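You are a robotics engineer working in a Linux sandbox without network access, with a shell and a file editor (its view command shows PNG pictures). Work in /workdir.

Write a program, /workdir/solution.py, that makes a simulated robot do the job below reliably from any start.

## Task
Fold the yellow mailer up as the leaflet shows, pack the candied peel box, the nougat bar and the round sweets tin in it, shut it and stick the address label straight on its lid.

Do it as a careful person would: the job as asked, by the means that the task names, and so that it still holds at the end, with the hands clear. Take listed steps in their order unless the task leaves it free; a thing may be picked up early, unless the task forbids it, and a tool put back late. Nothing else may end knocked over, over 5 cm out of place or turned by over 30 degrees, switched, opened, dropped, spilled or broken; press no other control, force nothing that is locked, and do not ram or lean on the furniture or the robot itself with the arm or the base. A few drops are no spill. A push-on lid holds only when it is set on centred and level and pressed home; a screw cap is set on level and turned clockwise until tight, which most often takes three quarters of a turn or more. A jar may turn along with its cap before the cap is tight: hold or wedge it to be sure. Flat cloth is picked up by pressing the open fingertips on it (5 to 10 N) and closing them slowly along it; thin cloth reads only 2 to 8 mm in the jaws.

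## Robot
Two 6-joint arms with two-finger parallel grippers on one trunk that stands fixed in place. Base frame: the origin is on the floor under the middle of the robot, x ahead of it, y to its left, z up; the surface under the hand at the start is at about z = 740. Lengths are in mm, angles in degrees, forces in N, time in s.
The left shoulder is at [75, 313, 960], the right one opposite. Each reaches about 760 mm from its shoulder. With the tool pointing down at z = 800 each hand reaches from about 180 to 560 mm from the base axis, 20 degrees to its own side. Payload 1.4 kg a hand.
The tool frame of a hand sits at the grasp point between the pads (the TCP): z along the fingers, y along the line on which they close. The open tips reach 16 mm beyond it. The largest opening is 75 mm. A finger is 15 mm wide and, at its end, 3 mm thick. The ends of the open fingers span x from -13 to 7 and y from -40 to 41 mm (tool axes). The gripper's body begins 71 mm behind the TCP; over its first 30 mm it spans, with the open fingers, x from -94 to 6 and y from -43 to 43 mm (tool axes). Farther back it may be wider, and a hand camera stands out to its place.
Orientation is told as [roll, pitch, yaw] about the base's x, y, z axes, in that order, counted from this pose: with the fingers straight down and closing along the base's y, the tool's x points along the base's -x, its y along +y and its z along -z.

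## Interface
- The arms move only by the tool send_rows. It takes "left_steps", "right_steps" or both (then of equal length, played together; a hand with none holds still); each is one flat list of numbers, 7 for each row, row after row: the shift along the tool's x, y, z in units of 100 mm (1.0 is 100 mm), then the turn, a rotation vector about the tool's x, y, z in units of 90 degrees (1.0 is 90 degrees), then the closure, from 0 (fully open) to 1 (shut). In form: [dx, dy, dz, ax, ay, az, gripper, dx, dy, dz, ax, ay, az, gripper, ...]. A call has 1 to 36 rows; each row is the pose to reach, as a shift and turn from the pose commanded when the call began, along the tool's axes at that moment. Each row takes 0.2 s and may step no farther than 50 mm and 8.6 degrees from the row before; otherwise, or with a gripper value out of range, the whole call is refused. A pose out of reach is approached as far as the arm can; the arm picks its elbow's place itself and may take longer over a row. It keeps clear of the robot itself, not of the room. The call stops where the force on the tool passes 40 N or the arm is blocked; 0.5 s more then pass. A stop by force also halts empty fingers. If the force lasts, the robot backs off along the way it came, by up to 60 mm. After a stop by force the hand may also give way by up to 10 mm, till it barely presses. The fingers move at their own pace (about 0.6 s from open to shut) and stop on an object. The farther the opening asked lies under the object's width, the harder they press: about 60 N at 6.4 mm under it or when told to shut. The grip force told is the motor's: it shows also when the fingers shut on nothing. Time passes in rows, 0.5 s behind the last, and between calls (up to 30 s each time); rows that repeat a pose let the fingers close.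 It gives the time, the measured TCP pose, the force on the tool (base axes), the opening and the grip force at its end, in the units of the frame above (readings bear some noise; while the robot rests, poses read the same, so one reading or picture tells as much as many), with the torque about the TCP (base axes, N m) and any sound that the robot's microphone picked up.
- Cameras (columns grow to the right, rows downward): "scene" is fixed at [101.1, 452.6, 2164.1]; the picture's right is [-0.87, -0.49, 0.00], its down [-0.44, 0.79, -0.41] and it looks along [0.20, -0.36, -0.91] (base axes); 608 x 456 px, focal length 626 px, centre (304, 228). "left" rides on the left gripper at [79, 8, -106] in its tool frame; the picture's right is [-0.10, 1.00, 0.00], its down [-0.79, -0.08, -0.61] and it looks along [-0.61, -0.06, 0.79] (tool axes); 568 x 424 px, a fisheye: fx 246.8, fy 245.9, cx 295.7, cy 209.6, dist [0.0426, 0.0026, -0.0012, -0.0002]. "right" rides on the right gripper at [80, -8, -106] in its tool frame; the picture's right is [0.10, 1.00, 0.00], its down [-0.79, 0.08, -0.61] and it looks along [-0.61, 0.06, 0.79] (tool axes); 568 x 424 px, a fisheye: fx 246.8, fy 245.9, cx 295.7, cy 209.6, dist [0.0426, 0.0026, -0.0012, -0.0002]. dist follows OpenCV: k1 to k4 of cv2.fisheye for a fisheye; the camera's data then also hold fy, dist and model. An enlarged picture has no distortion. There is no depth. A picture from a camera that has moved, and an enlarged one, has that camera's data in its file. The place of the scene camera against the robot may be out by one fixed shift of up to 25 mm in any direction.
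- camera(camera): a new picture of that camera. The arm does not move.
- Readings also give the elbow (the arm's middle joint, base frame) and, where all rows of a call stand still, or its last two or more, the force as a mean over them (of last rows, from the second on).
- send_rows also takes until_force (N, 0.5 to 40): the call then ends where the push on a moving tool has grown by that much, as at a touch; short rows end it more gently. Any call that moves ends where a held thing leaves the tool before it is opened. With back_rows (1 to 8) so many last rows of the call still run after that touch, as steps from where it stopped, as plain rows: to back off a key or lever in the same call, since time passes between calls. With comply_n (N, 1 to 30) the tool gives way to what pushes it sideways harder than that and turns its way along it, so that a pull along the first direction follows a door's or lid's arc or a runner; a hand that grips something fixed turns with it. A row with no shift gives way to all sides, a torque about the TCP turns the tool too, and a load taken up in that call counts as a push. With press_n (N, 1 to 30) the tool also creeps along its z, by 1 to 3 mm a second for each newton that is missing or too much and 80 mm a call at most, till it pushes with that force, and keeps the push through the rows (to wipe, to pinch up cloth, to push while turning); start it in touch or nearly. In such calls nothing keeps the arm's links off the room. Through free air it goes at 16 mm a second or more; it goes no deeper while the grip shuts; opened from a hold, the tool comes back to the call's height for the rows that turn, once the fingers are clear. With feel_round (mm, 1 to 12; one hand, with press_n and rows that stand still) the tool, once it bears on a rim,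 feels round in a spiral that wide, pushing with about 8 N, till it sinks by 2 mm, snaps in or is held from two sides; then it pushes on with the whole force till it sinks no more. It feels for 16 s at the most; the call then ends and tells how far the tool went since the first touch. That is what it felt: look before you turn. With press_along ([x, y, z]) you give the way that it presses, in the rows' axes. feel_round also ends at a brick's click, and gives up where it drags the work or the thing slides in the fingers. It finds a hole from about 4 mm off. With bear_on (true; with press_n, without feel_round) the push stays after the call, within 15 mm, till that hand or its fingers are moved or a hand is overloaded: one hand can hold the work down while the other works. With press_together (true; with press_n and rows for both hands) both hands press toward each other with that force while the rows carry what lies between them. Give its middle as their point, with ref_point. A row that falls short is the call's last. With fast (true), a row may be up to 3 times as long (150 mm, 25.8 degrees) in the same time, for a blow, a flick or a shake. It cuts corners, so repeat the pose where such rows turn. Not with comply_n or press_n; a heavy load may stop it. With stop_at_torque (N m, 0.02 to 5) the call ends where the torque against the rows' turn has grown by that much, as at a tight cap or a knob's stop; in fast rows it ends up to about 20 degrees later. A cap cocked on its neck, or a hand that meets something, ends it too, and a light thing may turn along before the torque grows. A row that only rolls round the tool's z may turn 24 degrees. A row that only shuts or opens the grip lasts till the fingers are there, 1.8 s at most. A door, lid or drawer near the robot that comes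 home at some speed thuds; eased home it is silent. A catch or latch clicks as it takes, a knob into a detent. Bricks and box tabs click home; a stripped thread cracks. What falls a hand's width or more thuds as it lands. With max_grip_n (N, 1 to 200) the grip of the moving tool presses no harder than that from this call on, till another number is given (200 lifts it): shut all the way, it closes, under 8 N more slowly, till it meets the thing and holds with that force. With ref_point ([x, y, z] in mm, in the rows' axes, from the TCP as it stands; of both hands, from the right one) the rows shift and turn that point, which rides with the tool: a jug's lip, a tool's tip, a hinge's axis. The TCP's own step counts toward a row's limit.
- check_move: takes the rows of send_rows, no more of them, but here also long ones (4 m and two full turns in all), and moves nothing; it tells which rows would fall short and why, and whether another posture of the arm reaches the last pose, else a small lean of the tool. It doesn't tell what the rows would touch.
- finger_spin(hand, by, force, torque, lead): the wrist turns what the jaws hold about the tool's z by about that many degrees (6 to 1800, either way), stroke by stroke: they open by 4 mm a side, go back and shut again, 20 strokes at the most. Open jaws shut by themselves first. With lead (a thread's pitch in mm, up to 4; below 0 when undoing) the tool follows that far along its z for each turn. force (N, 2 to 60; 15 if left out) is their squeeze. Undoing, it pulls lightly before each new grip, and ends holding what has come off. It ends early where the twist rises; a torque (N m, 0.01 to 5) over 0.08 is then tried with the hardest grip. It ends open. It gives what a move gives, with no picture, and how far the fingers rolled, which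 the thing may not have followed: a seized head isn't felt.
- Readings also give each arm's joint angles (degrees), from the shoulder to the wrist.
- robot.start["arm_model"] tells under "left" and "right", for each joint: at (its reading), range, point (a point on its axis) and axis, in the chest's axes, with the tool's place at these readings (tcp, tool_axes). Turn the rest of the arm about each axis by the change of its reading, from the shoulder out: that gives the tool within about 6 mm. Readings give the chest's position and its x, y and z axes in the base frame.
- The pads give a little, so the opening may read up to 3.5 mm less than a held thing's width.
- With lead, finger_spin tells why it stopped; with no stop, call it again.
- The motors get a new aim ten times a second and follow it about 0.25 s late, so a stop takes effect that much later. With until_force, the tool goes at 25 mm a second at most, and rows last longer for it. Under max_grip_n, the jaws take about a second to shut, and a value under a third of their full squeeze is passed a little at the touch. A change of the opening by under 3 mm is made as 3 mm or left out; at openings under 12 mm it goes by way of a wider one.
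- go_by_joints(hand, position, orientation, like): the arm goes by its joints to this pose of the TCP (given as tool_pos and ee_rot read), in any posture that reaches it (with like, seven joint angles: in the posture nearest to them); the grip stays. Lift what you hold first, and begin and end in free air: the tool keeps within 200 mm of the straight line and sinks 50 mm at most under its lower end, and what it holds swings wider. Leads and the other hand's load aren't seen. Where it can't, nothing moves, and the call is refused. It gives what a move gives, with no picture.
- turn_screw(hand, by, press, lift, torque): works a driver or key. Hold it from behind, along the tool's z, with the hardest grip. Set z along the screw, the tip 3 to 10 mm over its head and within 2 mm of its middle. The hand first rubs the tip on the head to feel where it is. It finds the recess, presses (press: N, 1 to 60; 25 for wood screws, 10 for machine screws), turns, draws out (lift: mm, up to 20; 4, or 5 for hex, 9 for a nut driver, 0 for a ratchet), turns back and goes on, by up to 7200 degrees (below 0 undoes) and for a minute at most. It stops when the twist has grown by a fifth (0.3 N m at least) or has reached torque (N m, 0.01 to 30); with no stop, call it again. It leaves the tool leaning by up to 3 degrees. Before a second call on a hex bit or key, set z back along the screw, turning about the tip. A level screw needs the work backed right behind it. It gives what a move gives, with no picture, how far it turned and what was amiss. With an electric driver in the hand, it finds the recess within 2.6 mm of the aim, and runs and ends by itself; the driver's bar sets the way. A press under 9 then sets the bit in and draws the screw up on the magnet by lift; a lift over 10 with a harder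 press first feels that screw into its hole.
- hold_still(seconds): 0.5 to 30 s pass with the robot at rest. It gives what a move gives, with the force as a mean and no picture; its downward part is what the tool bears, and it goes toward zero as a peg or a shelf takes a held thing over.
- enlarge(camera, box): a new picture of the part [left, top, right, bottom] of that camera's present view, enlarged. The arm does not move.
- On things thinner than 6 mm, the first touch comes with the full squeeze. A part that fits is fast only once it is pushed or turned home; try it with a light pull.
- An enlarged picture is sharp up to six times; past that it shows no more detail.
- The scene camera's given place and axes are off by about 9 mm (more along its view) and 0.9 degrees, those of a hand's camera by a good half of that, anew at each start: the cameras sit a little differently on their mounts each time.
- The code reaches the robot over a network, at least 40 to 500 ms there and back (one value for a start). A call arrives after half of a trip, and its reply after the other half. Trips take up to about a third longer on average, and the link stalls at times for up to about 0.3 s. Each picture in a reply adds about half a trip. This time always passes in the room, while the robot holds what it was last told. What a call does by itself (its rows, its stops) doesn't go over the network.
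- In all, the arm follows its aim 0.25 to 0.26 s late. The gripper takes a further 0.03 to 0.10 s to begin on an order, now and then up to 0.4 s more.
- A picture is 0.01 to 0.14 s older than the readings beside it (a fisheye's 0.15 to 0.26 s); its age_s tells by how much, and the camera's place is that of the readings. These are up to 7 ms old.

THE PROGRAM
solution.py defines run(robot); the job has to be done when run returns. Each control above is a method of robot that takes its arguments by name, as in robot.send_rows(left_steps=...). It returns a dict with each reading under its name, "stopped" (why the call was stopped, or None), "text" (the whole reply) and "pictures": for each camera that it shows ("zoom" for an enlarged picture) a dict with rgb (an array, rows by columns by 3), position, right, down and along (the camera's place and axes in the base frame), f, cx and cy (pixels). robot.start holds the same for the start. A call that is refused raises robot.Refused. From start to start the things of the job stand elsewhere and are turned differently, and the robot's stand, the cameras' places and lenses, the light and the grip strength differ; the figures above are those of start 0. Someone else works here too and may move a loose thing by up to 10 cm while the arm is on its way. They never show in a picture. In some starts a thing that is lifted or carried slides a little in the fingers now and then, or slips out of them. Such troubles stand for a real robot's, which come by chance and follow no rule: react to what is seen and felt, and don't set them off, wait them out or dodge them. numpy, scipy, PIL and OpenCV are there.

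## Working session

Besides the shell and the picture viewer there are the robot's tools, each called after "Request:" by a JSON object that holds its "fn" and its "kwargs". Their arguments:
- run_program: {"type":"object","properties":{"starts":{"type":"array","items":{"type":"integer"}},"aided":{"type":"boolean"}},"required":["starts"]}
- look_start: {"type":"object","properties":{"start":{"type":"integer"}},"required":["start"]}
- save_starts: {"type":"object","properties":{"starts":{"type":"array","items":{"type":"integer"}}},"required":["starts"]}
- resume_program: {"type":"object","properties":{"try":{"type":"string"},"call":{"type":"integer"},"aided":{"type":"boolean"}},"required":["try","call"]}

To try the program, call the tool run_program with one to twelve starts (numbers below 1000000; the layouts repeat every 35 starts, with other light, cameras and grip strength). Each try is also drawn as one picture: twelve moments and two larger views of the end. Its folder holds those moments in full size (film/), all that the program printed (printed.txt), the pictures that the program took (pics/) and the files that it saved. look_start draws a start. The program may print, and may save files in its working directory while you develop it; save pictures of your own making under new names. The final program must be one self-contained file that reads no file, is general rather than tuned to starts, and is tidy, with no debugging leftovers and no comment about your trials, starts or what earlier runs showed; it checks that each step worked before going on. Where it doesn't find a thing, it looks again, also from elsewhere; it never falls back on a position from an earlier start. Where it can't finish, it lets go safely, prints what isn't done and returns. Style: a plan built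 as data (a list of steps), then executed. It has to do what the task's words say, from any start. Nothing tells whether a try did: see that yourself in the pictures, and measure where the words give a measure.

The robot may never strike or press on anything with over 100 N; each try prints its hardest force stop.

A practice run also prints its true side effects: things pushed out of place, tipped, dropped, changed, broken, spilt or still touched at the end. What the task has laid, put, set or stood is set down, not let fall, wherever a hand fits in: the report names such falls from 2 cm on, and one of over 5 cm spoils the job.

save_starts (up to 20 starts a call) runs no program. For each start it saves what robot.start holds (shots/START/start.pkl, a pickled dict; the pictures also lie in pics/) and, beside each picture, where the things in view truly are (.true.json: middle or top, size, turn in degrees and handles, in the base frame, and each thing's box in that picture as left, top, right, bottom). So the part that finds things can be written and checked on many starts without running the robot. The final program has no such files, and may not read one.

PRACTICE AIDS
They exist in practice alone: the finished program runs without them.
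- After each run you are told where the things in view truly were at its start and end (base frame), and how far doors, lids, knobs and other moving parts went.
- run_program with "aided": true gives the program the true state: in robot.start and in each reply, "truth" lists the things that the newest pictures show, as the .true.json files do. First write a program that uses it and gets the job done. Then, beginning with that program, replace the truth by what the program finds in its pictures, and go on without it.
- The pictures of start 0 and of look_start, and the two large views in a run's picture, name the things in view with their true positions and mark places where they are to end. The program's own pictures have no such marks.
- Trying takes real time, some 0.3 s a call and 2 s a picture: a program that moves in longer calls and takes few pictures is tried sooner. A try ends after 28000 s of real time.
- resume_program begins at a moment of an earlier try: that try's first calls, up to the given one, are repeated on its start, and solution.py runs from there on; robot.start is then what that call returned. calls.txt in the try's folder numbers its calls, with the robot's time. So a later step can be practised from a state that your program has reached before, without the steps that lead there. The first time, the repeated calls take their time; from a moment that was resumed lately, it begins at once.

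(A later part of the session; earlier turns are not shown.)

```bash
cd /workdir; cat dev/lid.py dev/label.py dev/goods.py dev/harness.py dev/dry.py dev/drysol.py dev/fake.py
```

```text
from fold import *

LID_HINGE = np.array([54, 74.35])      # v and z of the lid's crease
LID = 102.6                            # from there to the tuck's crease


def radial(angle, along, off=0.):
    """A step in v and z: along a panel that leans by this angle toward the robot, and off its outer face."""
    c, s = polar(angle, 1)
    return np.array([off * c - along * s, along * c + off * s])


def lid_grip_pose(side, back=0.):
    """The jaws on the upright lid, reaching in over a flat wing."""
    return hand_pose([side * 60, 54, 140], [0, 0, 1], side * 66) @ rigid(p=[0, 0, -back])


def hold_lid(rig, side):
    rig.arm[HAND[side]].point = TIP
    fly(rig, side, lid_grip_pose(side, 85), 50, 40, 3)
    rig.reach(80, 2, **{HAND[side]: rig.box @ lid_grip_pose(side)})
    go(rig, side, [Way(lid_grip_pose(side), gap=0)], 30, 5, max_grip_n=35)


def let_go_lid(rig, side):
    go(rig, side, [Way(lid_grip_pose(side), gap=30)], 30, 2, max_grip_n=200)
    go(rig, side, [lid_grip_pose(side, 100)], 100)


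def bend(rig, side, pose, axis, angles, force):
    """Sweep a flap round its crease. The push turns with the flap, and is made up for what the fingertip lags."""
    arm, force = rig.arm[HAND[side]], np.array(force, float)
    for first, last in zip(angles, angles[1:]):
        part = np.linspace(first, last, 3)
        for _ in range(4):
            go(rig, side, [Way(pose(a), rot(axis, a) @ force) for a in part], 60, 2)
            lag = apply(arm.goal, arm.point) - apply(arm.pose, arm.point)
            note(rig, f'bend {last} F {force.round(1)}', [arm.hand])
            if np.linalg.norm(lag) < 6:
                break
            force = np.clip(force + 0.8 * np.linalg.solve(arm.softness, lag) @ rig.box[:3, :3] @ rot(axis, last), -9, 9)
            part = part[-1:]


def squeeze_flap(rig, side, at, gap, seconds):
    """With one finger behind the lid and the other on a flap, shut the jaws so far that the flap keeps a square fold."""
    arm = rig.arm[HAND[side]]
    go(rig, side, [Way(at(g), gap=g) for g in np.linspace(40, gap, 4)], 25, 2, max_grip_n=30); note(rig, 'squeezed')
    rig.wait(seconds); note(rig, 'dwelt', [arm.hand])


def wing_hand(side, u, v, y):
    """The jaws across the upright lid, reaching in from the side; `y` tells which point between them goes to u and v."""
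    return aim([side * u, v, 132], side, 62, 3, 82, [0, side * y, 16])


def fold_wing(rig, side, gap=20, seconds=6):
    arm, wide = rig.arm[HAND[side]], 58
    at = lambda a, off=0.: wing_hand(side, *(np.add([76.6, 54], polar(-a, 41)) + polar(90 - a, 4.5 + off)), -wide / 2 - 1.2)
    arm.point = np.array([0, -side * (wide / 2 + 1.2), 16])
    fly(rig, side, moved(at(0, 14), side * 40), wide, 10, 4, 20)
    rig.reach(90, 2.5, **{arm.hand: rig.box @ at(0, 14)})
    bend(rig, side, at, (0, 0, -side), (0, 30, 60, 90, 125), (0, -2.3, 0))
    squeeze_flap(rig, side, lambda g: wing_hand(side, np.interp(g, [20, 40], [42, 48]), 56.5, g / 2), gap, seconds)
    go(rig, side, [Way(wing_hand(side, u, 60, g / 2), gap=g) for u, g in ((48, 44), (80, 48), (125, 48), (185, 48))], 80, max_grip_n=200); note(rig, 'wing off', [arm.hand])
    rig.mailer.state['rW' if side > 0 else 'lW'] = 85


def tuck_hand(side, v, z, y, lean=0.):
    """The jaws across the lid, reaching down on it; `y` tells which point between them goes to v and z."""
    return hand_pose([-side * 10, v, z], [side, 0, 0], side * 40, lean, [0, -side * y, 16])


def fold_tuck(rig, side, gap=26, seconds=6):
    arm, ridge = rig.arm[HAND[side]], LID_HINGE + [0, LID]
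    wide = 60
    at = lambda a, off=0.: tuck_hand(side, *ridge + radial(a, np.interp(a, [50, 100], [52, 46]), 4 + off), -wide / 2 - 1.2, np.interp(a, [0, 60], [-3, 0]))
    arm.point = np.array([0, side * (wide / 2 + 1.2), 16])
    fly(rig, side, at(0, 14), wide, 5, 2.5, 100)
    bend(rig, side, at, (1, 0, 0), (0, 25, 50, 75, 100, 125), (0, -3.5, 0))
    squeeze_flap(rig, side, lambda g: tuck_hand(side, 56.5, ridge[1] - np.interp(g, [26, 40], [38, 30]), g / 2), gap, seconds)
    go(rig, side, [Way(tuck_hand(side, 60, z, g / 2), gap=g) for z, g in ((147, 44), (180, 50), (222, 50))], 80, max_grip_n=200)
    leave(rig, side, 0, 150); note(rig, 'tuck off', [arm.hand])
    rig.mailer.state['tuck'] = 78


def front_grip_pose(side, back=0.):
    return hand_pose([side * (18 + back / 3), -54, 36 + back], [side, 0, 0], side * 25, -min(back / 3, 12))


def hold_front(rig, side):
    """Grip the front wall and hold the box down by it."""
    rig.arm[HAND[side]].point = TIP
    fly(rig, side, front_grip_pose(side, 50), 24, 5, 1.5, 60, [moved(front_grip_pose(side, 50), side * 140, -15, 30)])
    go(rig, side, [front_grip_pose(side, 30), front_grip_pose(side)], 70, 1)
    go(rig, side, [Way(front_grip_pose(side), gap=0)], 30, 5, max_grip_n=30)
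    go(rig, side, [Way(front_grip_pose(side), -8 * UP)], 30)


def let_go_front(rig, side):
    go(rig, side, [front_grip_pose(side)], 30)
    go(rig, side, [Way(front_grip_pose(side), gap=24)], 30, 2, max_grip_n=200)
    go(rig, side, [front_grip_pose(side, 30), front_grip_pose(side, 55), moved(front_grip_pose(side, 60), side * 130, -15, 10)], 100)


def wall_top_pose(side, z):
    return aim([side * 85, -5, z], side, 38)


def hold_wall_top(rig, side):
    """Hold the box down with the shut fingertips on a side wall, outside of all that the lid sweeps."""
    rig.arm[HAND[side]].point = TIP
    fly(rig, side, wall_top_pose(side, 90), 0, 15, 1, 50)
    go(rig, side, [wall_top_pose(side, 77), Way(wall_top_pose(side, 77), -20 * UP)], 30)


def lid_way(side, lid, tuck=None, along=70, off=0., gap=OPEN, lean=0., push=0.):
    """One fingertip on the lid at this angle; the other, if an angle is given for the tuck, holds the tuck in."""
    rear = LID_HINGE + radial(lid, along, 1.35 + off)
    if tuck:
        span = rear - (LID_HINGE + radial(lid, LID) + radial(lid + tuck, 36, 1.35))
        gap, lean = np.linalg.norm(span), -np.degrees(np.arctan2(span[1], span[0]))
    return Way(hand_pose([-side * 5, *rear], [side, 0, 0], side * 30, lean, [6, -side * gap / 2, 16]), (0, *radial(lid, -1.5 * bool(tuck), -push)), gap)


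def tip_lid(rig, side, top=62):
    """Bend the lid forward with the shut fingers, so that it stays about half open."""
    arm = rig.arm[HAND[side]]
    arm.point = np.array([6, 0, 16.])
    at = lambda a, off=3., along=84: lid_way(side, a, None, along, off, 0, np.interp(a, [0, 30], [0, -8])).pose
    fly(rig, side, at(0, 16, 120), 0, 0, 3, 110)
    rig.reach(90, 2.5, **{arm.hand: rig.box @ at(0, 16)})
    bend(rig, side, at, (1, 0, 0), (0, 20, 42, top), (0, -2, 0))
    rig.wait(2); note(rig, 'tipped')
    go(rig, side, [at(45), at(32), raised(at(30), 30)], 80); note(rig, 'off')


def shut_lid(rig, side):
    arm = rig.arm[HAND[side]]
    arm.point = np.array([6, 0, 16.])
    way = lambda *a, **k: lid_way(side, *a, **k)
    rig.move(100, **{arm.hand: Way(rig.box @ raised(way(36, off=6).pose, 40), gap=OPEN)})
    rig.reach(80, 2, **{arm.hand: rig.box @ way(36, off=6).pose}); note(rig, 'astride')
    go(rig, side, [way(37, gap=60, lean=-5), way(38, 105), way(39, 122)], 30, 3); note(rig, 'pinched')
    for a in (47, 55, 63):
        go(rig, side, [way(a, 121, push=(a - 40) / 16)], 40, 2); note(rig, f'lid {a}')
    snap(rig, '63', 150, (0, 20, 80))
    go(rig, side, [way(65, gap=66, lean=-8, push=2.2)], 50, 1); note(rig, 'opened')
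    for a in (75, 83, 90):
        go(rig, side, [way(a, push=3, lean=-3)], 40, 2); note(rig, f'lid {a}')
    for f in (6, 12, 20):
        go(rig, side, [way(90, push=f, lean=-3)], 30, 6); note(rig, f'press {f}')
        if rig.clicks > 4: break
    go(rig, side, [way(90, lean=-3), raised(way(90).pose, 70)], 50, 5)
from goods import *

FEEDER = np.array([(-60, -16, -75), (60, 102, -1)])       # its corners, from the label
LABEL_PLACE = flat_pose(20, 2.7, 0, 75.7)                 # on the shut mailer
Grip = namedtuple('Grip', 'side turn camera taking laying')    # how the jaws lie on the label, and their pitch for taking and laying it


def label_way(grip, pitch, v, z, gap=0):
    """The jaws astride the label's near end, with the tip of the lower finger's pad at this place."""
    R = rot([1, 0, 0], -pitch) @ rot([0, 0, 1], grip.turn)
    return Way(tool_pose([0, v, z] + R @ [0, 0, gap / 2], R @ [0, 1, 0], R @ [grip.camera, 0, 0]), gap=gap)


def taking_ways(grip, pitch):
    """Look, get the lower pad under the overhanging end, bend the end up till it lies on the pad, shut, lift."""
    c, s = polar(pitch, 1)
    wide = max(30, (10 * s + 7) / c)
    at = lambda bent, off: (-20 - polar(bent, 20)[0] + 10 * c + off * s, polar(bent, 20)[1] - 10 * s + off * c)
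    under = at(0, -6)
    return [label_way(grip, pitch, *place) for place in [
        (-56, 14, wide), (-48, under[1], wide), (*under, wide), (*at(0, 1), wide), (*at(pitch / 3, 1), wide), (*at(pitch * 2 / 3, 1), wide * 2 / 3),
        (*at(pitch, 0), 14), at(pitch, 0), (-20, 35), (-20, 90)]]


def laying_ways(grip, pitch, free=70.):
    """Hover, touch the far end down and sink, leaving the label a little slack; then open and draw the fingers out."""
    reach, rise = polar(pitch, free)
    sinking = [(40 - free + short * (free - reach) + slack, height * rise)
               for height, short, slack in ((1, 1, -1), (0.85, 0.69, -1), (0.69, 0.47, 0), (0.42, 0.28, 1.5))]
    v, z = sinking[-1]
    return [label_way(grip, pitch, *at) for at in [(39 - reach, rise + 16), *sinking, (v, z - 2, 14), (v - 20, z, 14), (v - 26, z + 14, 14)]]


def choose_grip(rig, label, yaws):
    """The flattest and straightest way for a hand both to take the label and to lay it, and by which of `yaws` to turn the mailer for that."""
    def flattest(grip, ways, pitches, frame, block):
        def cost(pitch):
            poses = [(frame @ way.pose, way.gap) for way in ways(grip, pitch)]
            spare = min(min(rig.arm[HAND[grip.side]].margin(T) - 11, clearance(T, gap, frame, *block) - 4) for T, gap in poses[:2] + poses[-3:])
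            return max(pitch, 36 + pitch / 4) + 8 * max(-spare, 0)
        return min((cost(pitch), pitch) for pitch in pitches)
    choices = []
    for grip in (Grip(side, turn, camera, 0, 0) for side, camera in ((1, 1), (1, -1), (-1, -1)) for turn in range(-60, 61, 15)):
        taking = flattest(grip, taking_ways, range(24, 73, 6), label, FEEDER)
        for yaw in yaws if taking[0] < 250 else ():
            place = rig.mailer.pose @ flat_pose(0, yaw * 0.7, yaw, 0) @ LABEL_PLACE
            laying = flattest(grip, laying_ways, range(30, 67, 6), place, ((-110, -58, -76), (70, 54, 0)))
            choices.append((taking[0] + laying[0] + grip.turn ** 2 / 100 + 15 * bool(yaw) + yaw / 10,
                            grip._replace(taking=taking[1], laying=laying[1]), yaw))
    if not choices:
        raise Trouble('no hand reaches the label')
    return min(choices)


def presser_pose(side, u, v, z):
    return hand_pose([u, v, z], [side, 0, 0], side * 22, 0)
from lid import *
from things import *
"""Dev only: logs calls, saves the rig's state after each step so a try can be resumed."""
import pickle, os, glob, time, traceback, numpy as np
np.set_printoptions(suppress=True, linewidth=220, precision=1)
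LOG = None
def log(*a):
    print(*a, file=LOG, flush=True)
SHORT = {'front wall':'F','back wall':'B','right front ear':'rfe','left front ear':'lfe','right back ear':'rbe','left back ear':'lbe','right outer wall':'rO','left outer wall':'lO',
 'right wall top':'rT','left wall top':'lT','right inner wall':'rI','left inner wall':'lI','right lid wing':'rW','left lid wing':'lW'}
def angles(truth):
    out = []
    for t in truth or []:
        n = t['name'].replace('yellow mailer ', '')
        if 'now' in t and abs(t['now']) > 1.6: out.append(f"{SHORT.get(n, n)}={t['now']:.{int(abs(t['now'])<10)}f}")
        if t['name'] == 'yellow mailer': out.append(f"box={t['centre'][0]:.0f},{t['centre'][1]:.0f},{t['yaw']:.0f},t{t['tilt']}")
    return ' '.join(sorted(out))
class Spy:
    def __init__(s, robot, n=0):
        s._r, s.n, s.start, s.Refused, s.truth, s.t = robot, n, robot.start, robot.Refused, robot.start.get('truth'), 0
    def __getattr__(s, name):
        f = getattr(s._r, name)
        def call(**kw):
            s.n += 1
            r = f(**kw)
            s.truth = r.get('truth', s.truth); s.t = r.get('time_s', s.t)
            extra = [l for l in r['text'].split('\n') if not l.startswith(('time_s', 'left_', 'right_', 'chest', 'left joints', 'right joints', 'taken')) and 'times; it has' not in l and not l.startswith(('stops so far', 'stopped in row'))]
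            if extra or r['stopped']: log(f'   !{s.n} {name}', r['stopped'], extra)
            return r
        return call
def start(robot, Rig, state=None):
    global LOG
    LOG = open('log.txt', 'w')
    if state:
        run, n = state
        rig = pickle.load(open(glob.glob(f'/workdir/runs/{run}*/state_{n}.pkl')[0], 'rb'))
        rig.robot = Spy(robot, n); rig.__dict__.setdefault('clicks', 0)
        for a in rig.arm.values(): a.__dict__.setdefault('point', np.array([0, 0, 16.])); a.__dict__.setdefault('gap', 75 * (1 - a.__dict__.get('grip', 0)))
    else:
        rig = Rig(Spy(robot))
    return rig
def save(rig, name=''):
    spy = rig.robot; rig.robot = None; reply = rig.reply
    rig.reply = {k: v for k, v in reply.items() if k not in ('pictures', 'truth')}
    rig.view = rig.votes = None
    pickle.dump(rig, open(f'state_{spy.n}.pkl', 'wb')); rig.robot = spy
    log(f'== {name} call {spy.n} t={spy.t}', angles(spy.truth))
def note(rig, name='', hands=('left', 'right')):
    B = np.linalg.inv(rig.box); s = ''
    for h in hands:
        a = rig.arm[h]; p = B @ a.pose; g = B @ a.goal; tip = (p[:3, :3] @ a.point + p[:3, 3]).round(); lean = np.degrees(np.arctan2(-p[:2, 2], -p[2, 2]))
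        V = lambda x: ','.join(f'{k:.0f}' for k in x)
        s += f" {h[0]}:({V(tip)}) e({V(tip - (g[:3, 3] + g[:3, :3] @ a.point))}) L({V(lean)}) w{a.width:.1f} f{np.linalg.norm(rig.reply[h + '_force']):.0f}"
    record(rig)
    log(f'{rig.robot.n} {name}{s} |', angles(rig.robot.truth))
DATA = []
def record(rig):
    r = rig.reply
    DATA.append({h: dict(told=a.told.copy(), q=a.q.copy(), F=r.get(h + '_mean force', r[h + '_force']), M=r[h + '_wrist_torque']) for h, a in rig.arm.items()})
    pickle.dump(DATA, open('data.pkl', 'wb'))
def snap(rig, name, half=200, centre=(0, 40, 40), hands=()):
    import cv2
    from kin import apply
    c = np.array(centre); 
    v = rig.zoom(apply(rig.box, [c + [a * half, b * half * .8, 0] for a in (-1, 1) for b in (-1, 1)]), 0)
    ims = [v.rgb] + [cv2.resize(rig.look(h).rgb, (611, 456)) for h in hands]
    im = np.ascontiguousarray(np.hstack(ims)[:, :, ::-1]); cv2.putText(im, f'{rig.robot.n} {name}', (5, 18), 0, .6, (255, 255, 255), 2)
    cv2.imwrite(f'snap_{rig.robot.n:04d}.png', im)
    note(rig, name)
def overlay(rig, name='', hands=()):
    import cv2
    v, m = rig.view, rig.mailer
    im = np.ascontiguousarray(v.rgb[:, :, ::-1]).copy()
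    for c in m.corners(m.state, v.pose[:3, 3]): cv2.polylines(im, [np.round(v.project(c) * 16).astype(np.int32)], True, (255, 60, 0), 1, cv2.LINE_AA, 4)
    im = np.hstack([cv2.resize(im, (608, 456))] + [cv2.resize(rig.look(h).rgb[:, :, ::-1], (611, 456)) for h in hands])
    cv2.putText(im, f'{rig.robot.n} {name}', (5, 18), 0, .6, (255, 255, 255), 2)
    cv2.imwrite(f'snap_{rig.robot.n:04d}.png', im)
def seen(rig, name='', pic=True, hands=(), **spans):
    from mailer import locate
    t = time.process_time(); q = locate(rig, **spans); s = rig.mailer.state
    log(f'{rig.robot.n} SEE {name} {q} {time.process_time()-t:.1f}s', ' '.join(f'{k}={s[k]:.1f}' for k in ['x', 'y', 'yaw', *spans]), '|', angles(rig.robot.truth))
    if pic: overlay(rig, name, hands)
def attach(rig):
    from mailer import Mailer, colour_split
    from kin import apply
    rig.mailer = Mailer(rig.box)
    rig.split = colour_split(rig.zoom(np.vstack(rig.mailer.corners(rig.mailer.state)), 14), rig.mailer); log('split', rig.split)
"""Dev only: plays the step functions on ideal arms and tells clearances."""
import sys, inspect
from plan import arm_pts, arms_dist, deck_dist, panel_dist
from mailer import *
import harness
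harness.log = lambda *a: None
harness.note = harness.snap = harness.seen = harness.save = lambda *a, **k: None
class DryArm(Arm):
    def __init__(s, hand):
        s.hand = hand; s.offset = np.zeros(6); s.flex = np.zeros(6); s.play = 0; s.slack = 0; s.heading = np.zeros(6)
        s.goal, s.force, s.gap, s.point = park_pose(hand), np.zeros(3), OPEN, TIP; s.q = arm_joints(hand, s.goal); s.width = OPEN
class Dry(Rig):
    def __init__(s, x, y, yaw=-90, quiet=False, near=6, **angles):
        s.arm = {h: DryArm(h) for h in HANDS}; s.box = flat_pose(x, y, yaw); s.mailer = Mailer(s.box); s.mailer.state.update(angles)
        s.quiet, s.near, s.worst, s.blocks, s.heard, s.follow = quiet, near, {}, {}, [], None
        s.reply = {'text': '', 'stopped': None}; s.time = 0; s.clicks = 0
    def wait(s, seconds): s.time += seconds; s.clicks += 2
    def trim(s, *a): pass
    def reach(s, speed=150., within=1.5, **paths): s.move(speed, 2, **paths)
    def play(s, rows, settle, options):
        where = [f'{f.function}:{f.lineno}' for f in inspect.stack(0)[1:7] if f.function not in ('move', 'reach', 'go', 'fly', '<module>')][0]
        n = len(next(iter(rows.values()))); hits = {}; low = {}; s.time += 0.2 * (n + settle) + 1
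        frames = s.mailer.frames(s.mailer.state)
        for k in range(n):
            pts = {}
            for h, arm in s.arm.items():
                if h in rows: arm.goal, arm.force, arm.gap = rows[h][k]; arm.width = arm.gap
                q = arm_joints(h, arm.goal)
                if q is None: print(where, h, 'OUT OF REACH'); continue
                arm.q = q; pts[h] = arm_pts(h, arm.goal, arm.gap)
                if h in rows:
                    low['m' + h[0]] = min(low.get('m' + h[0], 99), arm.margin(arm.goal))
                    for name, (T, half) in s.blocks.items():
                        low[name] = min(low.get(name, 999), np.linalg.norm(np.maximum(np.abs(apply(inv(T), pts[h])) - half, 0), axis=1).min())
                    far = np.linalg.norm(pts[h] - arm.tip, axis=1) > arm.gap / 2 + 25
                    low['table'] = min(low.get('table', 999), pts[h][far, 2].min() - TABLE)
                    if not s.quiet:
                        X = pts[h][np.linalg.norm(pts[h] - s.box[:3, 3], axis=1) < 340]
                        for name, T in frames.items():
                            if len(X):
                                d = panel_dist(T, PANELS[name][3], X); i = d.argmin()
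                                if d[i] < s.near:
                                    old = hits.get((h[0], name), (99, k, k, 0))
                                    hits[h[0], name] = (min(old[0], d[i]), old[1], k, apply(inv(arm.goal), X[i])[2] if d[i] < old[0] else old[3])
            if len(pts) == 2: low['arms'] = min(low.get('arms', 999), arms_dist(pts['left'][::2], pts['right'][::2])[0])
        for key, v in low.items():
            if v < s.worst.get(key, (999,))[0]: s.worst[key] = (v, where)
        if hits: print(where, ' '.join(f'{h}-{name}:{d:.0f}[{a}-{b}/{n}]z{z:.0f}' for (h, name), (d, a, b, z) in hits.items()))
    def report(s, name=''):
        print('==', name, ' '.join(f'{k}={v:.0f}@{w}' for k, (v, w) in sorted(s.worst.items()) if v < 45)); s.worst = {}
"""Dev only: dry-plays solution.py. usage: drysol.py run n"""
import sys; sys.path.insert(0,'/workdir/dev'); sys.path.insert(0,'/workdir')
from dry import *
import harness, offl
def start(robot,Rig,state):
    old=offl.load_rig(*state); st=old.mailer.state
    r=Dry(st['x'],st['y'],st['yaw'],near=float(sys.argv[1]) if len(sys.argv)>1 else 3); r.mailer=old.mailer; r.box=old.box
    for h in HANDS: r.arm[h].goal,r.arm[h].gap=old.arm[h].goal,old.arm[h].gap
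    global R; R=r; return r
harness.start=start; harness.log=print
import solution
solution.pics=lambda rig,name,*a,**k: rig.report(name)
solution.run(None); R.report('end')
"""Dev only: an ideal robot whose pictures are the start's scene picture, as if painted on the table. Catches Python errors."""
import sys, pickle, os; sys.path[:0]=['/workdir/dev','/workdir']
from ctl import *
from stats import truth
class Fake:
    class Refused(Exception): pass
    def __init__(s,n):
        s.start=pickle.load(open(f'/workdir/shots/{n}/start.pkl','rb')); s.start['truth']=list(truth(n).values()); s.now={k:v for k,v in s.start.items() if k!='pictures'}
        s.now.update(text='time_s',stopped=None); s.T={h:rigid(rpy2R(s.start[h+'_ee_rot']),s.start[h+'_tool_pos']) for h in HANDS}
        s.views={c:View(p) for c,p in s.start['pictures'].items()}; s.mount={h:inv(s.T[h])@s.views[h].told for h in HANDS}; s.q={h:arm_joints(h,s.T[h]) for h in HANDS}; s.at=dict(s.T)
    def send_rows(s,**k):
        for h in HANDS:
            if h+'_steps' in k:
                rows=np.reshape(k[h+'_steps'],(-1,7)); assert len(rows)<=36
                for r in rows:
                    T=s.T[h]@twist(r[:6]*[100,100,100,90,90,90]); q=arm_joints(h,T); s.q[h]=np.clip(s.q[h],q-FRICTION,q+FRICTION)
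                s.T[h]=T; T=s.at[h]=arm_frames(h,s.q[h])[2]
                s.now.update({h+'_tool_pos':T[:3,3],h+'_ee_rot':R2rpy(T[:3,:3]),h+'_grip_width':75*(1-r[6]),h+'_joint angles':np.insert(s.q[h],2,0)})
        s.now['time_s']+=len(rows)*.2+.7
        return dict(s.now)
    def hold_still(s,seconds): s.now['time_s']+=seconds; return dict(s.now)
    def shot(s,camera,box=None):
        v=s.views[camera]; pose=v.told if camera=='scene' else s.at[camera]@s.mount[camera]; H,W=v.rgb.shape[:2]; f,c=v.f[0],v.centre+.5
        if box is not None: k=min(W/(box[2]-box[0]),H/(box[3]-box[1])); f,c=f*k,(c-box[:2])*k; W,H=int((box[2]-box[0])*k),int((box[3]-box[1])*k)
        uu,vv=np.meshgrid(np.arange(W)+.5,np.arange(H)+.5); d=np.stack([(uu-c[0])/f,(vv-c[1])/f,1+0*uu],-1)@pose[:3,:3].T
        X=pose[:3,3]+d*((TABLE+CARD-pose[2,3])/np.minimum(d[...,2:],-1e-3)); S=s.views['scene']
        return dict(rgb=S.sample(S.rgb,S.project(X)),position=pose[:3,3],right=pose[:3,0],down=pose[:3,1],along=pose[:3,2],f=f,cx=c[0],cy=c[1])
    def camera(s,camera): return {**s.now,'pictures':{camera:s.shot(camera)}}
    def enlarge(s,camera,box): return {**s.now,'pictures':{'zoom':s.shot(camera,np.array(box))}}
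if __name__=='__main__':
    os.chdir('/tmp'); import solution; solution.run(Fake(int(sys.argv[1]))); print(open('/tmp/log.txt').read()[-1500:])
```

```bash
cd /workdir; cat solution.py; cat dev/geo.py dev/offl.py dev/stats.py dev/show.py lg.sh; ls runs | tail -20; ls runs/050_start14 runs/048_start14
```

```text
import sys; sys.path.insert(0,'/workdir/dev')
from label import *
from harness import *
import pickle,time
def run(robot):
    t0=time.time(); rig=start(robot,Rig); D=[]; T={t['name']:t for t in robot.start['truth']}
    def keep(name,v):
        T.update({t['name']:t for t in rig.robot.truth}); D.append((name,dict(rgb=v.rgb,pose=v.pose,f=v.f,centre=v.centre,dist=v.dist)))
    try:
        log('began',time.strftime('%X'))
        survey(rig); log('misfit',rig.debug['misfit'],[s[0][0] for s in rig.debug['sights']],len(rig.debug['tips'])); attach(rig); seen(rig,'blank',pic=False); save(rig)
        keep('scene',rig.look('scene'))
        keep('left half',rig.zoom([[x,y,766] for x in (180,680) for y in (150,620)],0))
        keep('right half',rig.zoom([[x,y,815] for x in (200,560) for y in (-180,-580)],0))
        c=np.array(T['candied peel box']['centre']); L=rig.arm['left']
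        for n in ('round sweets tin','candied peel box','nougat bar'):
            t=T[n]; P=[]
            for f in (0,180):
                d=np.array([*polar(t['yaw']+f,1),0]); co,s=polar(28,1); P.append(tool_pose([*t['centre'][:2],749+65],-s*d-co*UP,d))
            P=max(P,key=L.margin)
            rig.move(220,left=rig.route('left',raised(P,30))); rig.reach(110,3,left=P); rig.wait(.5); keep(n,rig.look('left'))
        log('ended',time.strftime('%X'),time.time()-t0)
    except Exception:
        log(traceback.format_exc())
    pickle.dump((D,T),open('views.pkl','wb'))
"""Dev only: surface points of the gripper and wrist, card panels, clearances."""
from ctl import *
from scipy.spatial import cKDTree, ConvexHull
def finger_pts(width):
    P=[]
    for d in np.r_[0:70:3,76]:
        z=16-d; xl=np.interp(d,[0,48,67,76],[-6,-56,-95,-95]); t=np.interp(d,[0,10,28,45,68,76],[2.2,4,8,14,25,27])
        for x in np.linspace(xl,6,int((6-xl)/4)+2):
            for s in (-1,1):
                P+=[(x,s*width/2,z),(x,s*(width/2+t),z)]
                if x in (xl,6): P+=[(x,s*(width/2+k*t),z) for k in (.25,.5,.75)]
    return np.array(P)
def boxpts(lo,hi,step=7):
    ax=[np.linspace(a,b,int((b-a)/step)+2) for a,b in zip(lo,hi)]
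    G=np.stack(np.meshgrid(*ax),-1).reshape(-1,3)
    return G[((G==lo)|(G==hi)).any(1)]
def cyl(a,b,r,step=9):
    a,b=np.array(a,float),np.array(b,float); d=(b-a)/np.linalg.norm(b-a); e=np.cross(d,[.3,.5,.81]); e/=np.linalg.norm(e); f=np.cross(d,e)
    ring=[np.cos(t)*e+np.sin(t)*f for t in np.linspace(0,6.283,int(6.283*r/step)+2)]
    return np.array([a+(b-a)*s+r*q for s in np.linspace(0,1,int(np.linalg.norm(b-a)/step)+2) for q in ring]+[c+r*k*q for c in (a,b) for k in (.3,.65) for q in ring[::2]])
_c={}
def gripper_pts(hand,width,cam=True):
    k=(hand,round(width),cam)
    if k not in _c:
        s=SIDE[hand]; w=max(43,width/2+27)
        P=[finger_pts(width),boxpts([-95,-w,-68],[6,w,-60]),boxpts([-95,-43,-88],[6,43,-68]),cyl([-44,0,-88],[-44,0,-145],29)]
        if cam: P+=[cyl([-15,0,-123],[80,-8*s,-123],6),boxpts([72,-8*s-14,-132],[102,-8*s+14,-102])]
        _c[k]=np.vstack(P)
    return _c[k]
def arm_pts(hand,T,width=0,cam=True):
    q=arm_joints(hand,T); P,A,_=arm_frames(hand,q)
    W=P[4]; z=T[:3,2]
    out=[apply(T,gripper_pts(hand,width,cam)),cyl(W+22*z,W-35*z,30),cyl(W-30*A[4],W+ 55*SIDE[hand]*-A[4],30),cyl(P[3]-35*A[3],P[3]+35*A[3],31),cyl(P[3],W,28)]
    up=np.cross(A[2],P[3]-P[2]); up/=np.linalg.norm(up)
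    out.append(cyl(P[2]-45*up,P[3],26,14))
    return np.vstack(out)
def deck_dist(X):
    lo,hi=np.array([-80,-410,850]),np.array([160,410,893])
    return np.linalg.norm(np.maximum(np.maximum(lo-X,X-hi),0),axis=1)
def arms_dist(A,B):
    d,i=cKDTree(A).query(B); k=d.argmin(); return d[k],i[k],k
"""Dev only: pictures of a run as Views."""
import json, pickle, glob
from PIL import Image
from mailer import *
def load_view(png):
    d=json.load(open(png[:-4]+'.json')); d['rgb']=np.array(Image.open(png).convert('RGB')); return View(d)
def load_rig(run,n): return pickle.load(open(glob.glob(f'/workdir/runs/{run}*/state_{n}.pkl')[0],'rb'))
def make_view(d):
    P=d['pose']; return View(dict(rgb=d['rgb'],right=P[:3,0],down=P[:3,1],along=P[:3,2],position=P[:3,3],f=d['f'][0],fy=d['f'][1],cx=d['centre'][0]+.5,cy=d['centre'][1]+.5,dist=d['dist']))
def load_views(folder):
    D,T=pickle.load(open(folder+'/views.pkl','rb')); return [(n,make_view(d)) for n,d in D],T
def sheet(ims,cols,size=(400,300),name='/workdir/pics/t.png'):
    ims=[cv2.resize(np.ascontiguousarray(i),size,interpolation=cv2.INTER_AREA) for i in ims]; ims+=[0*ims[0]]*(-len(ims)%cols)
    cv2.imwrite(name,np.vstack([np.hstack(ims[i:i+cols]) for i in range(0,len(ims),cols)])[:,:,::-1])
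import sys,json,glob,pickle; sys.path.insert(0,'/workdir/dev')
from mailer import *
np.set_printoptions(suppress=True,precision=0,linewidth=200)
def truth(s):
    T={}
    for f in sorted(glob.glob(f'/workdir/shots/{s}/pics/*.true.json')):
        d=json.load(open(f)); d=d if isinstance(d,list) else d.get('things',d)
        for t in d: T.setdefault(t['name'],t)
    return T
import sys,glob,cv2,numpy as np
d=sorted(glob.glob('/workdir/runs/'+(sys.argv[1] if len(sys.argv)>1 and sys.argv[1]!='-' else '')+'*'))[-1]
cols=int(sys.argv[2]) if len(sys.argv)>2 else 3
fs=sorted(glob.glob(d+'/snap_*.png'))
if len(sys.argv)>3: fs=eval('fs['+sys.argv[3]+']')
tiles=[]
for f in fs:
    im=cv2.imread(f); n=round(im.shape[1]/610)
    tiles+= [cv2.resize(t,(608,456)) for t in np.array_split(im,n,1)]
if tiles:
    tiles+= [0*tiles[0]]*(-len(tiles)%cols)
    im=np.vstack([np.hstack(tiles[i:i+cols]) for i in range(0,len(tiles),cols)])
    k=min(1,1600/im.shape[1],1400/im.shape[0]); cv2.imwrite('/workdir/pics/t.png',cv2.resize(im,None,fx=k,fy=k,interpolation=cv2.INTER_AREA))
print(d,len(fs))
cat $(ls -d /workdir/runs/* | tail -1)/log.txt | sed 's/ \(l\|r\)\(O\|T\|I\|be\|fe\)=[0-9]*//g'
040_start14
041_start14
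042_start14
043_start14
044_start14
045_start14
046_start14
047_start14
048_start14
049_start14
050_start14
051_start1
051_start13
051_start18
051_start4
051_start8
051_start9
052_start1
052_start4
052_start8
runs/048_start14:
calls.txt
data.pkl
film.png
hand.png
log.txt
printed.txt
snap_0367.png
snap_0371.png
snap_0375.png
snap_0379.png
snap_0383.png
solution.py
state_361.pkl
state_375.pkl
state_383.pkl

runs/050_start14:
calls.txt
data.pkl
film
film.png
log.txt
pics
printed.txt
snap_0386.png
snap_0396.png
snap_0399.png
snap_0402.png
snap_0410.png
snap_0413.png
snap_0416.png
snap_0421.png
snap_0438.png
solution.py
state_393.pkl
state_402.pkl
state_410.pkl
state_421.pkl
state_439.pkl
```

```bash
cd /workdir; cat runs/048_start14/solution.py; cat runs/048_start14/log.txt | cut -c1-200; cat runs/050_start14/solution.py; sed 's/ \(l\|r\)\(O\|T\|I\|be\|fe\)=[0-9]*//g' runs/050_start14/log.txt | cut -c1-180
```

```text
import sys; sys.path.insert(0,'/workdir/dev')
from label import *
from harness import *
def lab(rig):
    return [(t['centre'],t['yaw'],t['tilt'],t['size'],t['foot_top_z']) for t in rig.robot.truth if t['name']=='address label']
def pics(rig,name,c,left=True):
    ims=[rig.zoom([c+[a*60,b*50,0] for a in(-1,1) for b in (-1,1)],0).rgb]; l=lab(rig)
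    for h,w in (('right',110),('left',50))[:1+left]:
        arm=rig.arm[h]; v=rig.look(h) if not hasattr(rig,'v'+h) else getattr(rig,'v'+h); setattr(rig,'v'+h,v); p=v.project(c,arm.pose@arm.told_mount@arm.mount)
        p=np.clip(p,[w,w*.75],[568-w,424-w*.75]); ims.append(rig.look(h,[p[0]-w,p[1]-w*.75,p[0]+w,p[1]+w*.75]).rgb)
    im=np.ascontiguousarray(np.hstack([cv2.resize(i,(608,456)) for i in ims])[:,:,::-1]); cv2.putText(im,f'{rig.robot.n} {name}',(5,18),0,.6,(255,255,255),2)
    cv2.imwrite(f'snap_{rig.robot.n:04d}.png',im); note(rig,name,['right']); log('    ',l)
def run(robot):
    rig=start(robot,Rig,('046',351))
    try:
        L,q=find_label(rig); log(L[:3,3],np.degrees(np.arctan2(L[1,0],L[0,0])),q,lab(rig)); rig.box=L; c=apply(L,[0,-15,10])
        T=tool_pose([330,-110,900],[.25,-1,-.1],[0,0,1]); T=tool_pose([370,-70,880],[0,-1,-1.0],[0,0,1]); log(rig.arm['left'].margin(T))
        rig.move(200,left=rig.route('left',T))
        arm=rig.arm['right']; arm.point=TIP; P=60
        fly(rig,1,label_hand(-75,5,P,30).pose,30,50,1.5)
        v,L2,q=see_label(rig,'right'); log('hand',untwist(inv(L)@L2),q)
        im=v.rgb[:,:,::-1].copy(); cv2.polylines(im,[np.round(v.project(apply(L2,np.c_[LABEL,np.zeros(4)]))).astype(np.int32)],True,(0,0,255)); cv2.imwrite('hand.png',im)
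        if q>.4: rig.box=L2
        rig.reach(40,1,right=rig.box@label_hand(-45,-8,P,30).pose); save(rig)
        go(rig,1,[label_hand(-36,-8,P,30)],20,3); pics(rig,'under',c)
        go(rig,1,[label_hand(-35,-2,P,30),label_hand(-31,5,P,24),label_hand(-27,9,P,16)],20,3); pics(rig,'lifted',c)
        go(rig,1,[label_hand(-27,9,P,0)],20,6,max_grip_n=20); pics(rig,'shut',c); s=(rig.vleft,rig.vright); del rig.vleft,rig.vright; save(rig); rig.vleft,rig.vright=s
        go(rig,1,[label_hand(-20,35,P,0)],25,3); pics(rig,'up',c)
        go(rig,1,[label_hand(-20,90,P,0)],35,3); pics(rig,'up',c+[0,0,45]); del rig.vleft,rig.vright; save(rig)
    except Exception:
        log(traceback.format_exc())
[ 428.2 -420.8  815. ] -90.74222273627026 0.9553571428571429 [([438.0, -421.0, 815.0], -90.0, 0, [60.0, 80.0, 0.0], [814.0, 816.0])]
-16.911069108472304
hand [ 2.8 -1.1 -0.2  0.   0.  -0.1] 0.9553571428571429
==  call 361 t=899.5 B=91 F=89 box=408,24,-87,t0 lO=90 lT=88 lid=90 rI=97 rO=90 rT=82 tuck flap=90
367 under r:(3,-26,-1) e(3,-3,-1) L(-1,-30) w29.6 f2 | B=91 F=89 box=408,24,-87,t0 lO=90 lT=88 lid=90 rI=97 rO=90 rT=82 rW=89 tuck flap=90
     [([438.0, -421.0, 815.0], -90.0, 0, [60.0, 80.0, 0.0], [814.0, 816.0])]
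371 lifted r:(-1,-22,13) e(-1,-2,-0) L(0,-30) w15.6 f3 | B=91 F=89 box=408,24,-87,t0 lO=90 lT=88 lid=90 rI=97 rO=90 rT=82 rW=89 tuck flap=90
     [([441.0, -421.0, 824.0], -90.0, 0, [60.0, 80.0, 0.0], [815.0, 833.0])]
375 shut r:(-1,-20,14) e(-1,7,5) L(-0,-31) w0.4 f3 | B=91 F=89 box=408,24,-87,t0 lO=90 lT=88 lid=90 rI=97 rO=90 rT=82 rW=89 tuck flap=90
     [([444.0, -421.0, 827.0], -90.0, 2, [60.0, 80.0, 0.0], [815.0, 839.0])]
==  call 375 t=911.2 B=91 F=89 box=408,24,-87,t0 lO=90 lT=88 lid=90 rI=97 rO=90 rT=82 rW=89 tuck flap=90
379 up r:(-1,-22,34) e(-1,-2,-1) L(-0,-30) w0.4 f2 | B=91 F=89 box=408,24,-87,t0 lO=90 lT=88 lid=90 rI=97 rO=90 rT=82 rW=89 tuck flap=90
     [([441.0, -421.0, 837.0], -90.0, 31, [60.0, 80.0, 0.0], [815.0, 859.0])]
383 up r:(-1,-22,90) e(-1,-2,0) L(-0,-30) w0.4 f2 | B=91 F=89 box=408,24,-87,t0 lO=90 lT=88 lid=90 rI=97 rO=90 rT=82 rW=89 tuck flap=90
     [([429.0, -422.0, 880.0], -91.0, 62, [60.0, 80.0, 0.0], [845.0, 915.0])]
==  call 383 t=920.7 B=91 F=89 box=408,24,-87,t0 lO=90 lT=88 lid=90 rI=97 rO=90 rT=82 rW=89 tuck flap=90
import sys; sys.path.insert(0,'/workdir/dev')
from label import *
from harness import *
def lab(rig):
    return [(t['centre'],t['yaw'],t['tilt'],t['foot_top_z'],{k:v for k,v in t.items() if k not in('centre','yaw','tilt','size','foot_top_z','name','box','boxes')}) for t in rig.robot.truth if t['name']=='address label']
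def pics(rig,name,c,hands=('left',)):
    ims=[rig.zoom([c+[a*70,b*60,0] for a in(-1,1) for b in (-1,1)],0).rgb]; l=lab(rig)
    for h in hands:
        w=150; arm=rig.arm[h]; v=V[h] if h in V else rig.look(h); V[h]=v; p=v.project(c,arm.pose@arm.told_mount@arm.mount)
        p=np.clip(p,[w,w*.75],[568-w,424-w*.75]); ims.append(rig.look(h,[p[0]-w,p[1]-w*.75,p[0]+w,p[1]+w*.75]).rgb)
    im=np.ascontiguousarray(np.hstack([cv2.resize(i,(608,456)) for i in ims])[:,:,::-1]); cv2.putText(im,f'{rig.robot.n} {name}',(5,18),0,.6,(255,255,255),2)
    cv2.imwrite(f'snap_{rig.robot.n:04d}.png',im); note(rig,name); log('    ',l)
V={}
WATCH=hand_pose([-150,45,25],[-1,0,0],-40,0)
def run(robot):
    rig=start(robot,Rig,('048',383))
    try:
        rig.mailer.state.update(lid=90,tuck=90,lW=90,rW=90); rig.box=rig.mailer.pose
        leave(rig,-1,40,0); park(rig,-1); seen(rig,'shut')
        rig.box=rig.box@LABEL_PLACE; c=rig.box[:3,3]; P=42
        rig.arm['left'].point=TIP
        fly(rig,-1,WATCH,0,40,5)
        fly(rig,1,raised(laying_way(46,P).pose,12),0,40,1); save(rig); pics(rig,'hover',c+[0,0,25])
        go(rig,1,[laying_way(h,P) for h in (46,40,32)],25,3); pics(rig,'touch',c+[0,0,15])
        go(rig,1,[laying_way(h,P) for h in (22,12,5)],25,3); pics(rig,'laid',c); save(rig)
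        rig.reach(80,2,left=[rig.box@presser_pose(-1,-60,40,16),rig.box@presser_pose(-1,0,20,14)])
        go(rig,-1,[presser_pose(-1,0,20,0),Way(presser_pose(-1,0,20,0),-6*UP)],30,3); pics(rig,'held',c,('right',)); save(rig)
        go(rig,1,[laying_way(5,P,gap=14)],25,3,max_grip_n=200); pics(rig,'open',c,('right',))
        go(rig,1,[label_hand(-48,7,P,14),label_hand(-60,20,P,14)],25,3); pics(rig,'off',c,('right',))
        leave(rig,1,25,140); park(rig,1); 
        go(rig,-1,[presser_pose(-1,0,20,0),presser_pose(-1,-10,20,15),presser_pose(-1,-70,10,30)],40,3); pics(rig,'free',c); save(rig)
        for v in (4,-14,-32,34):
            rig.reach(80,2,left=rig.box@presser_pose(-1,0,v,14))
            go(rig,-1,[presser_pose(-1,0,v,0),Way(presser_pose(-1,0,v,0),-6*UP)],30,4); note(rig,f'press {v}',['left'])
            go(rig,-1,[presser_pose(-1,0,v,0),presser_pose(-1,0,v,14)],40)
        go(rig,-1,[presser_pose(-1,-70,10,30)],60,3); pics(rig,'pressed',c); park(rig,-1); save(rig)
    except Exception:
        log(traceback.format_exc())
386 SEE shut (147, 245) 0.1s x=401.6 y=20.2 yaw=-87.7 | box=408,24,-87,t0 rW=89
==  call 393 t=943.5 F=89 box=408,24,-87,t0 lW=93 lid=90 rW=89 tuck flap=90
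396 hover l:(-150,44,23) e(-0,-1,-2) L(-40,0) w0.0 f1 r:(-0,-11,58) e(-0,-0,0) L(0,-48) w0.4 f1 | B=91 F=89 box=408,24,-87,t0 lW=93 lid=90
     [([419.0, 2.0, 854.0], -88.0, 46, [826.0, 883.0], {})]
399 touch l:(-150,44,23) e(-0,-1,-2) L(-40,1) w0.0 f1 r:(1,-19,33) e(1,1,1) L(0,-48) w0.4 f3 | B=91 F=89 box=408,24,-87,t0 lW=93 lid=90
     [([417.0, 0.0, 837.0], -88.0, 30, [816.0, 857.0], {})]
402 laid l:(-150,44,23) e(-0,-1,-2) L(-40,1) w0.0 f2 r:(2,-24,13) e(2,3,8) L(-0,-49) w0.4 f3 | B=91 F=89 box=409,24,-87,t0 lW=93 lid=86 tuck flap=94
     [([415.0, 0.0, 827.0], -88.0, 3, [817.0, 837.0], {})]
==  call 402 t=951.9 B=91 F=89 box=409,24,-87,t0 lW=93 lid=86 tuck flap=94
410 held l:(1,21,4) e(1,1,4) L(-22,-0) w0.0 f9 r:(2,-24,9) e(2,3,4) L(-0,-49) w0.4 f2 | B=91 F=89 box=408,24,-87,t0 lW=93 lid=90 rW=89 tuck flap=90
     [([415.0, 0.0, 824.0], -88.0, 0, [816.0, 833.0], {})]
==  call 410 t=962.5 B=91 F=89 box=408,24,-87,t0 lW=93 lid=90 rW=89 tuck flap=90
413 open l:(1,21,3) e(1,1,3) L(-22,-0) w0.0 f8 r:(1,-24,10) e(1,-1,-0) L(-0,-48) w14.4 f2 | B=91 F=89 box=408,24,-87,t0 lW=93 lid=92 rW=89 tuck flap=89
     [([413.0, 0.0, 819.0], -88.0, 3, [813.0, 826.0], {})]
416 off l:(1,21,3) e(1,1,3) L(-22,-0) w0.0 f9 r:(2,-53,24) e(2,2,-1) L(0,-48) w14.4 f3 | B=91 F=89 box=408,24,-87,t0 lW=93 lid=92 rW=89 tuck flap=89
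     [([412.0, -1.0, 815.0], -88.0, 3, [813.0, 816.0], {})]
421 free l:(-70,10,24) e(0,0,-6) L(-21,0) w0.0 f4 r:(463,-197,144) e(0,-3,-0) L(1,0) w14.4 f3 | B=91 F=89 box=409,24,-87,t0 lW=93 lid=90 rW=89 tuck flap=89
     [([412.0, 0.0, 815.0], -88.0, 1, [814.0, 816.0], {})]
==  call 421 t=981.9 B=91 F=89 box=409,24,-87,t0 lW=93 lid=90 rW=89 tuck flap=89
423 press 4 l:(-0,6,2) e(0,2,2) L(-22,-0) w0.0 f11 | B=91 F=89 box=408,24,-87,t0 lW=93 lid=92 rW=89 tuck flap=89
427 press -14 l:(-1,-16,2) e(-1,-2,2) L(-22,0) w0.0 f6 | B=91 F=89 box=408,24,-87,t0 lW=93 lid=92 rW=89 tuck flap=89
430 press -32 l:(-0,-33,1) e(0,-1,1) L(-22,0) w0.0 f9 | B=91 F=89 box=408,24,-87,t0 lW=93 lid=92 rW=89 tuck flap=89
434 press 34 l:(1,35,3) e(1,1,3) L(-22,-0) w0.0 f12 | B=91 F=89 box=408,24,-87,t0 lW=93 lid=92 rW=89 tuck flap=88
438 pressed l:(-68,11,26) e(2,1,-4) L(-22,0) w0.0 f4 r:(463,-197,144) e(0,-3,-0) L(1,0) w14.4 f2 | B=91 F=89 box=408,24,-87,t0 lW=93 lid=91 rW=89 tuck flap=88
     [([412.0, 0.0, 814.0], -88.0, 2, [812.0, 816.0], {})]
==  call 439 t=1018.3 box=408,24,-87,t0 lW=93
```

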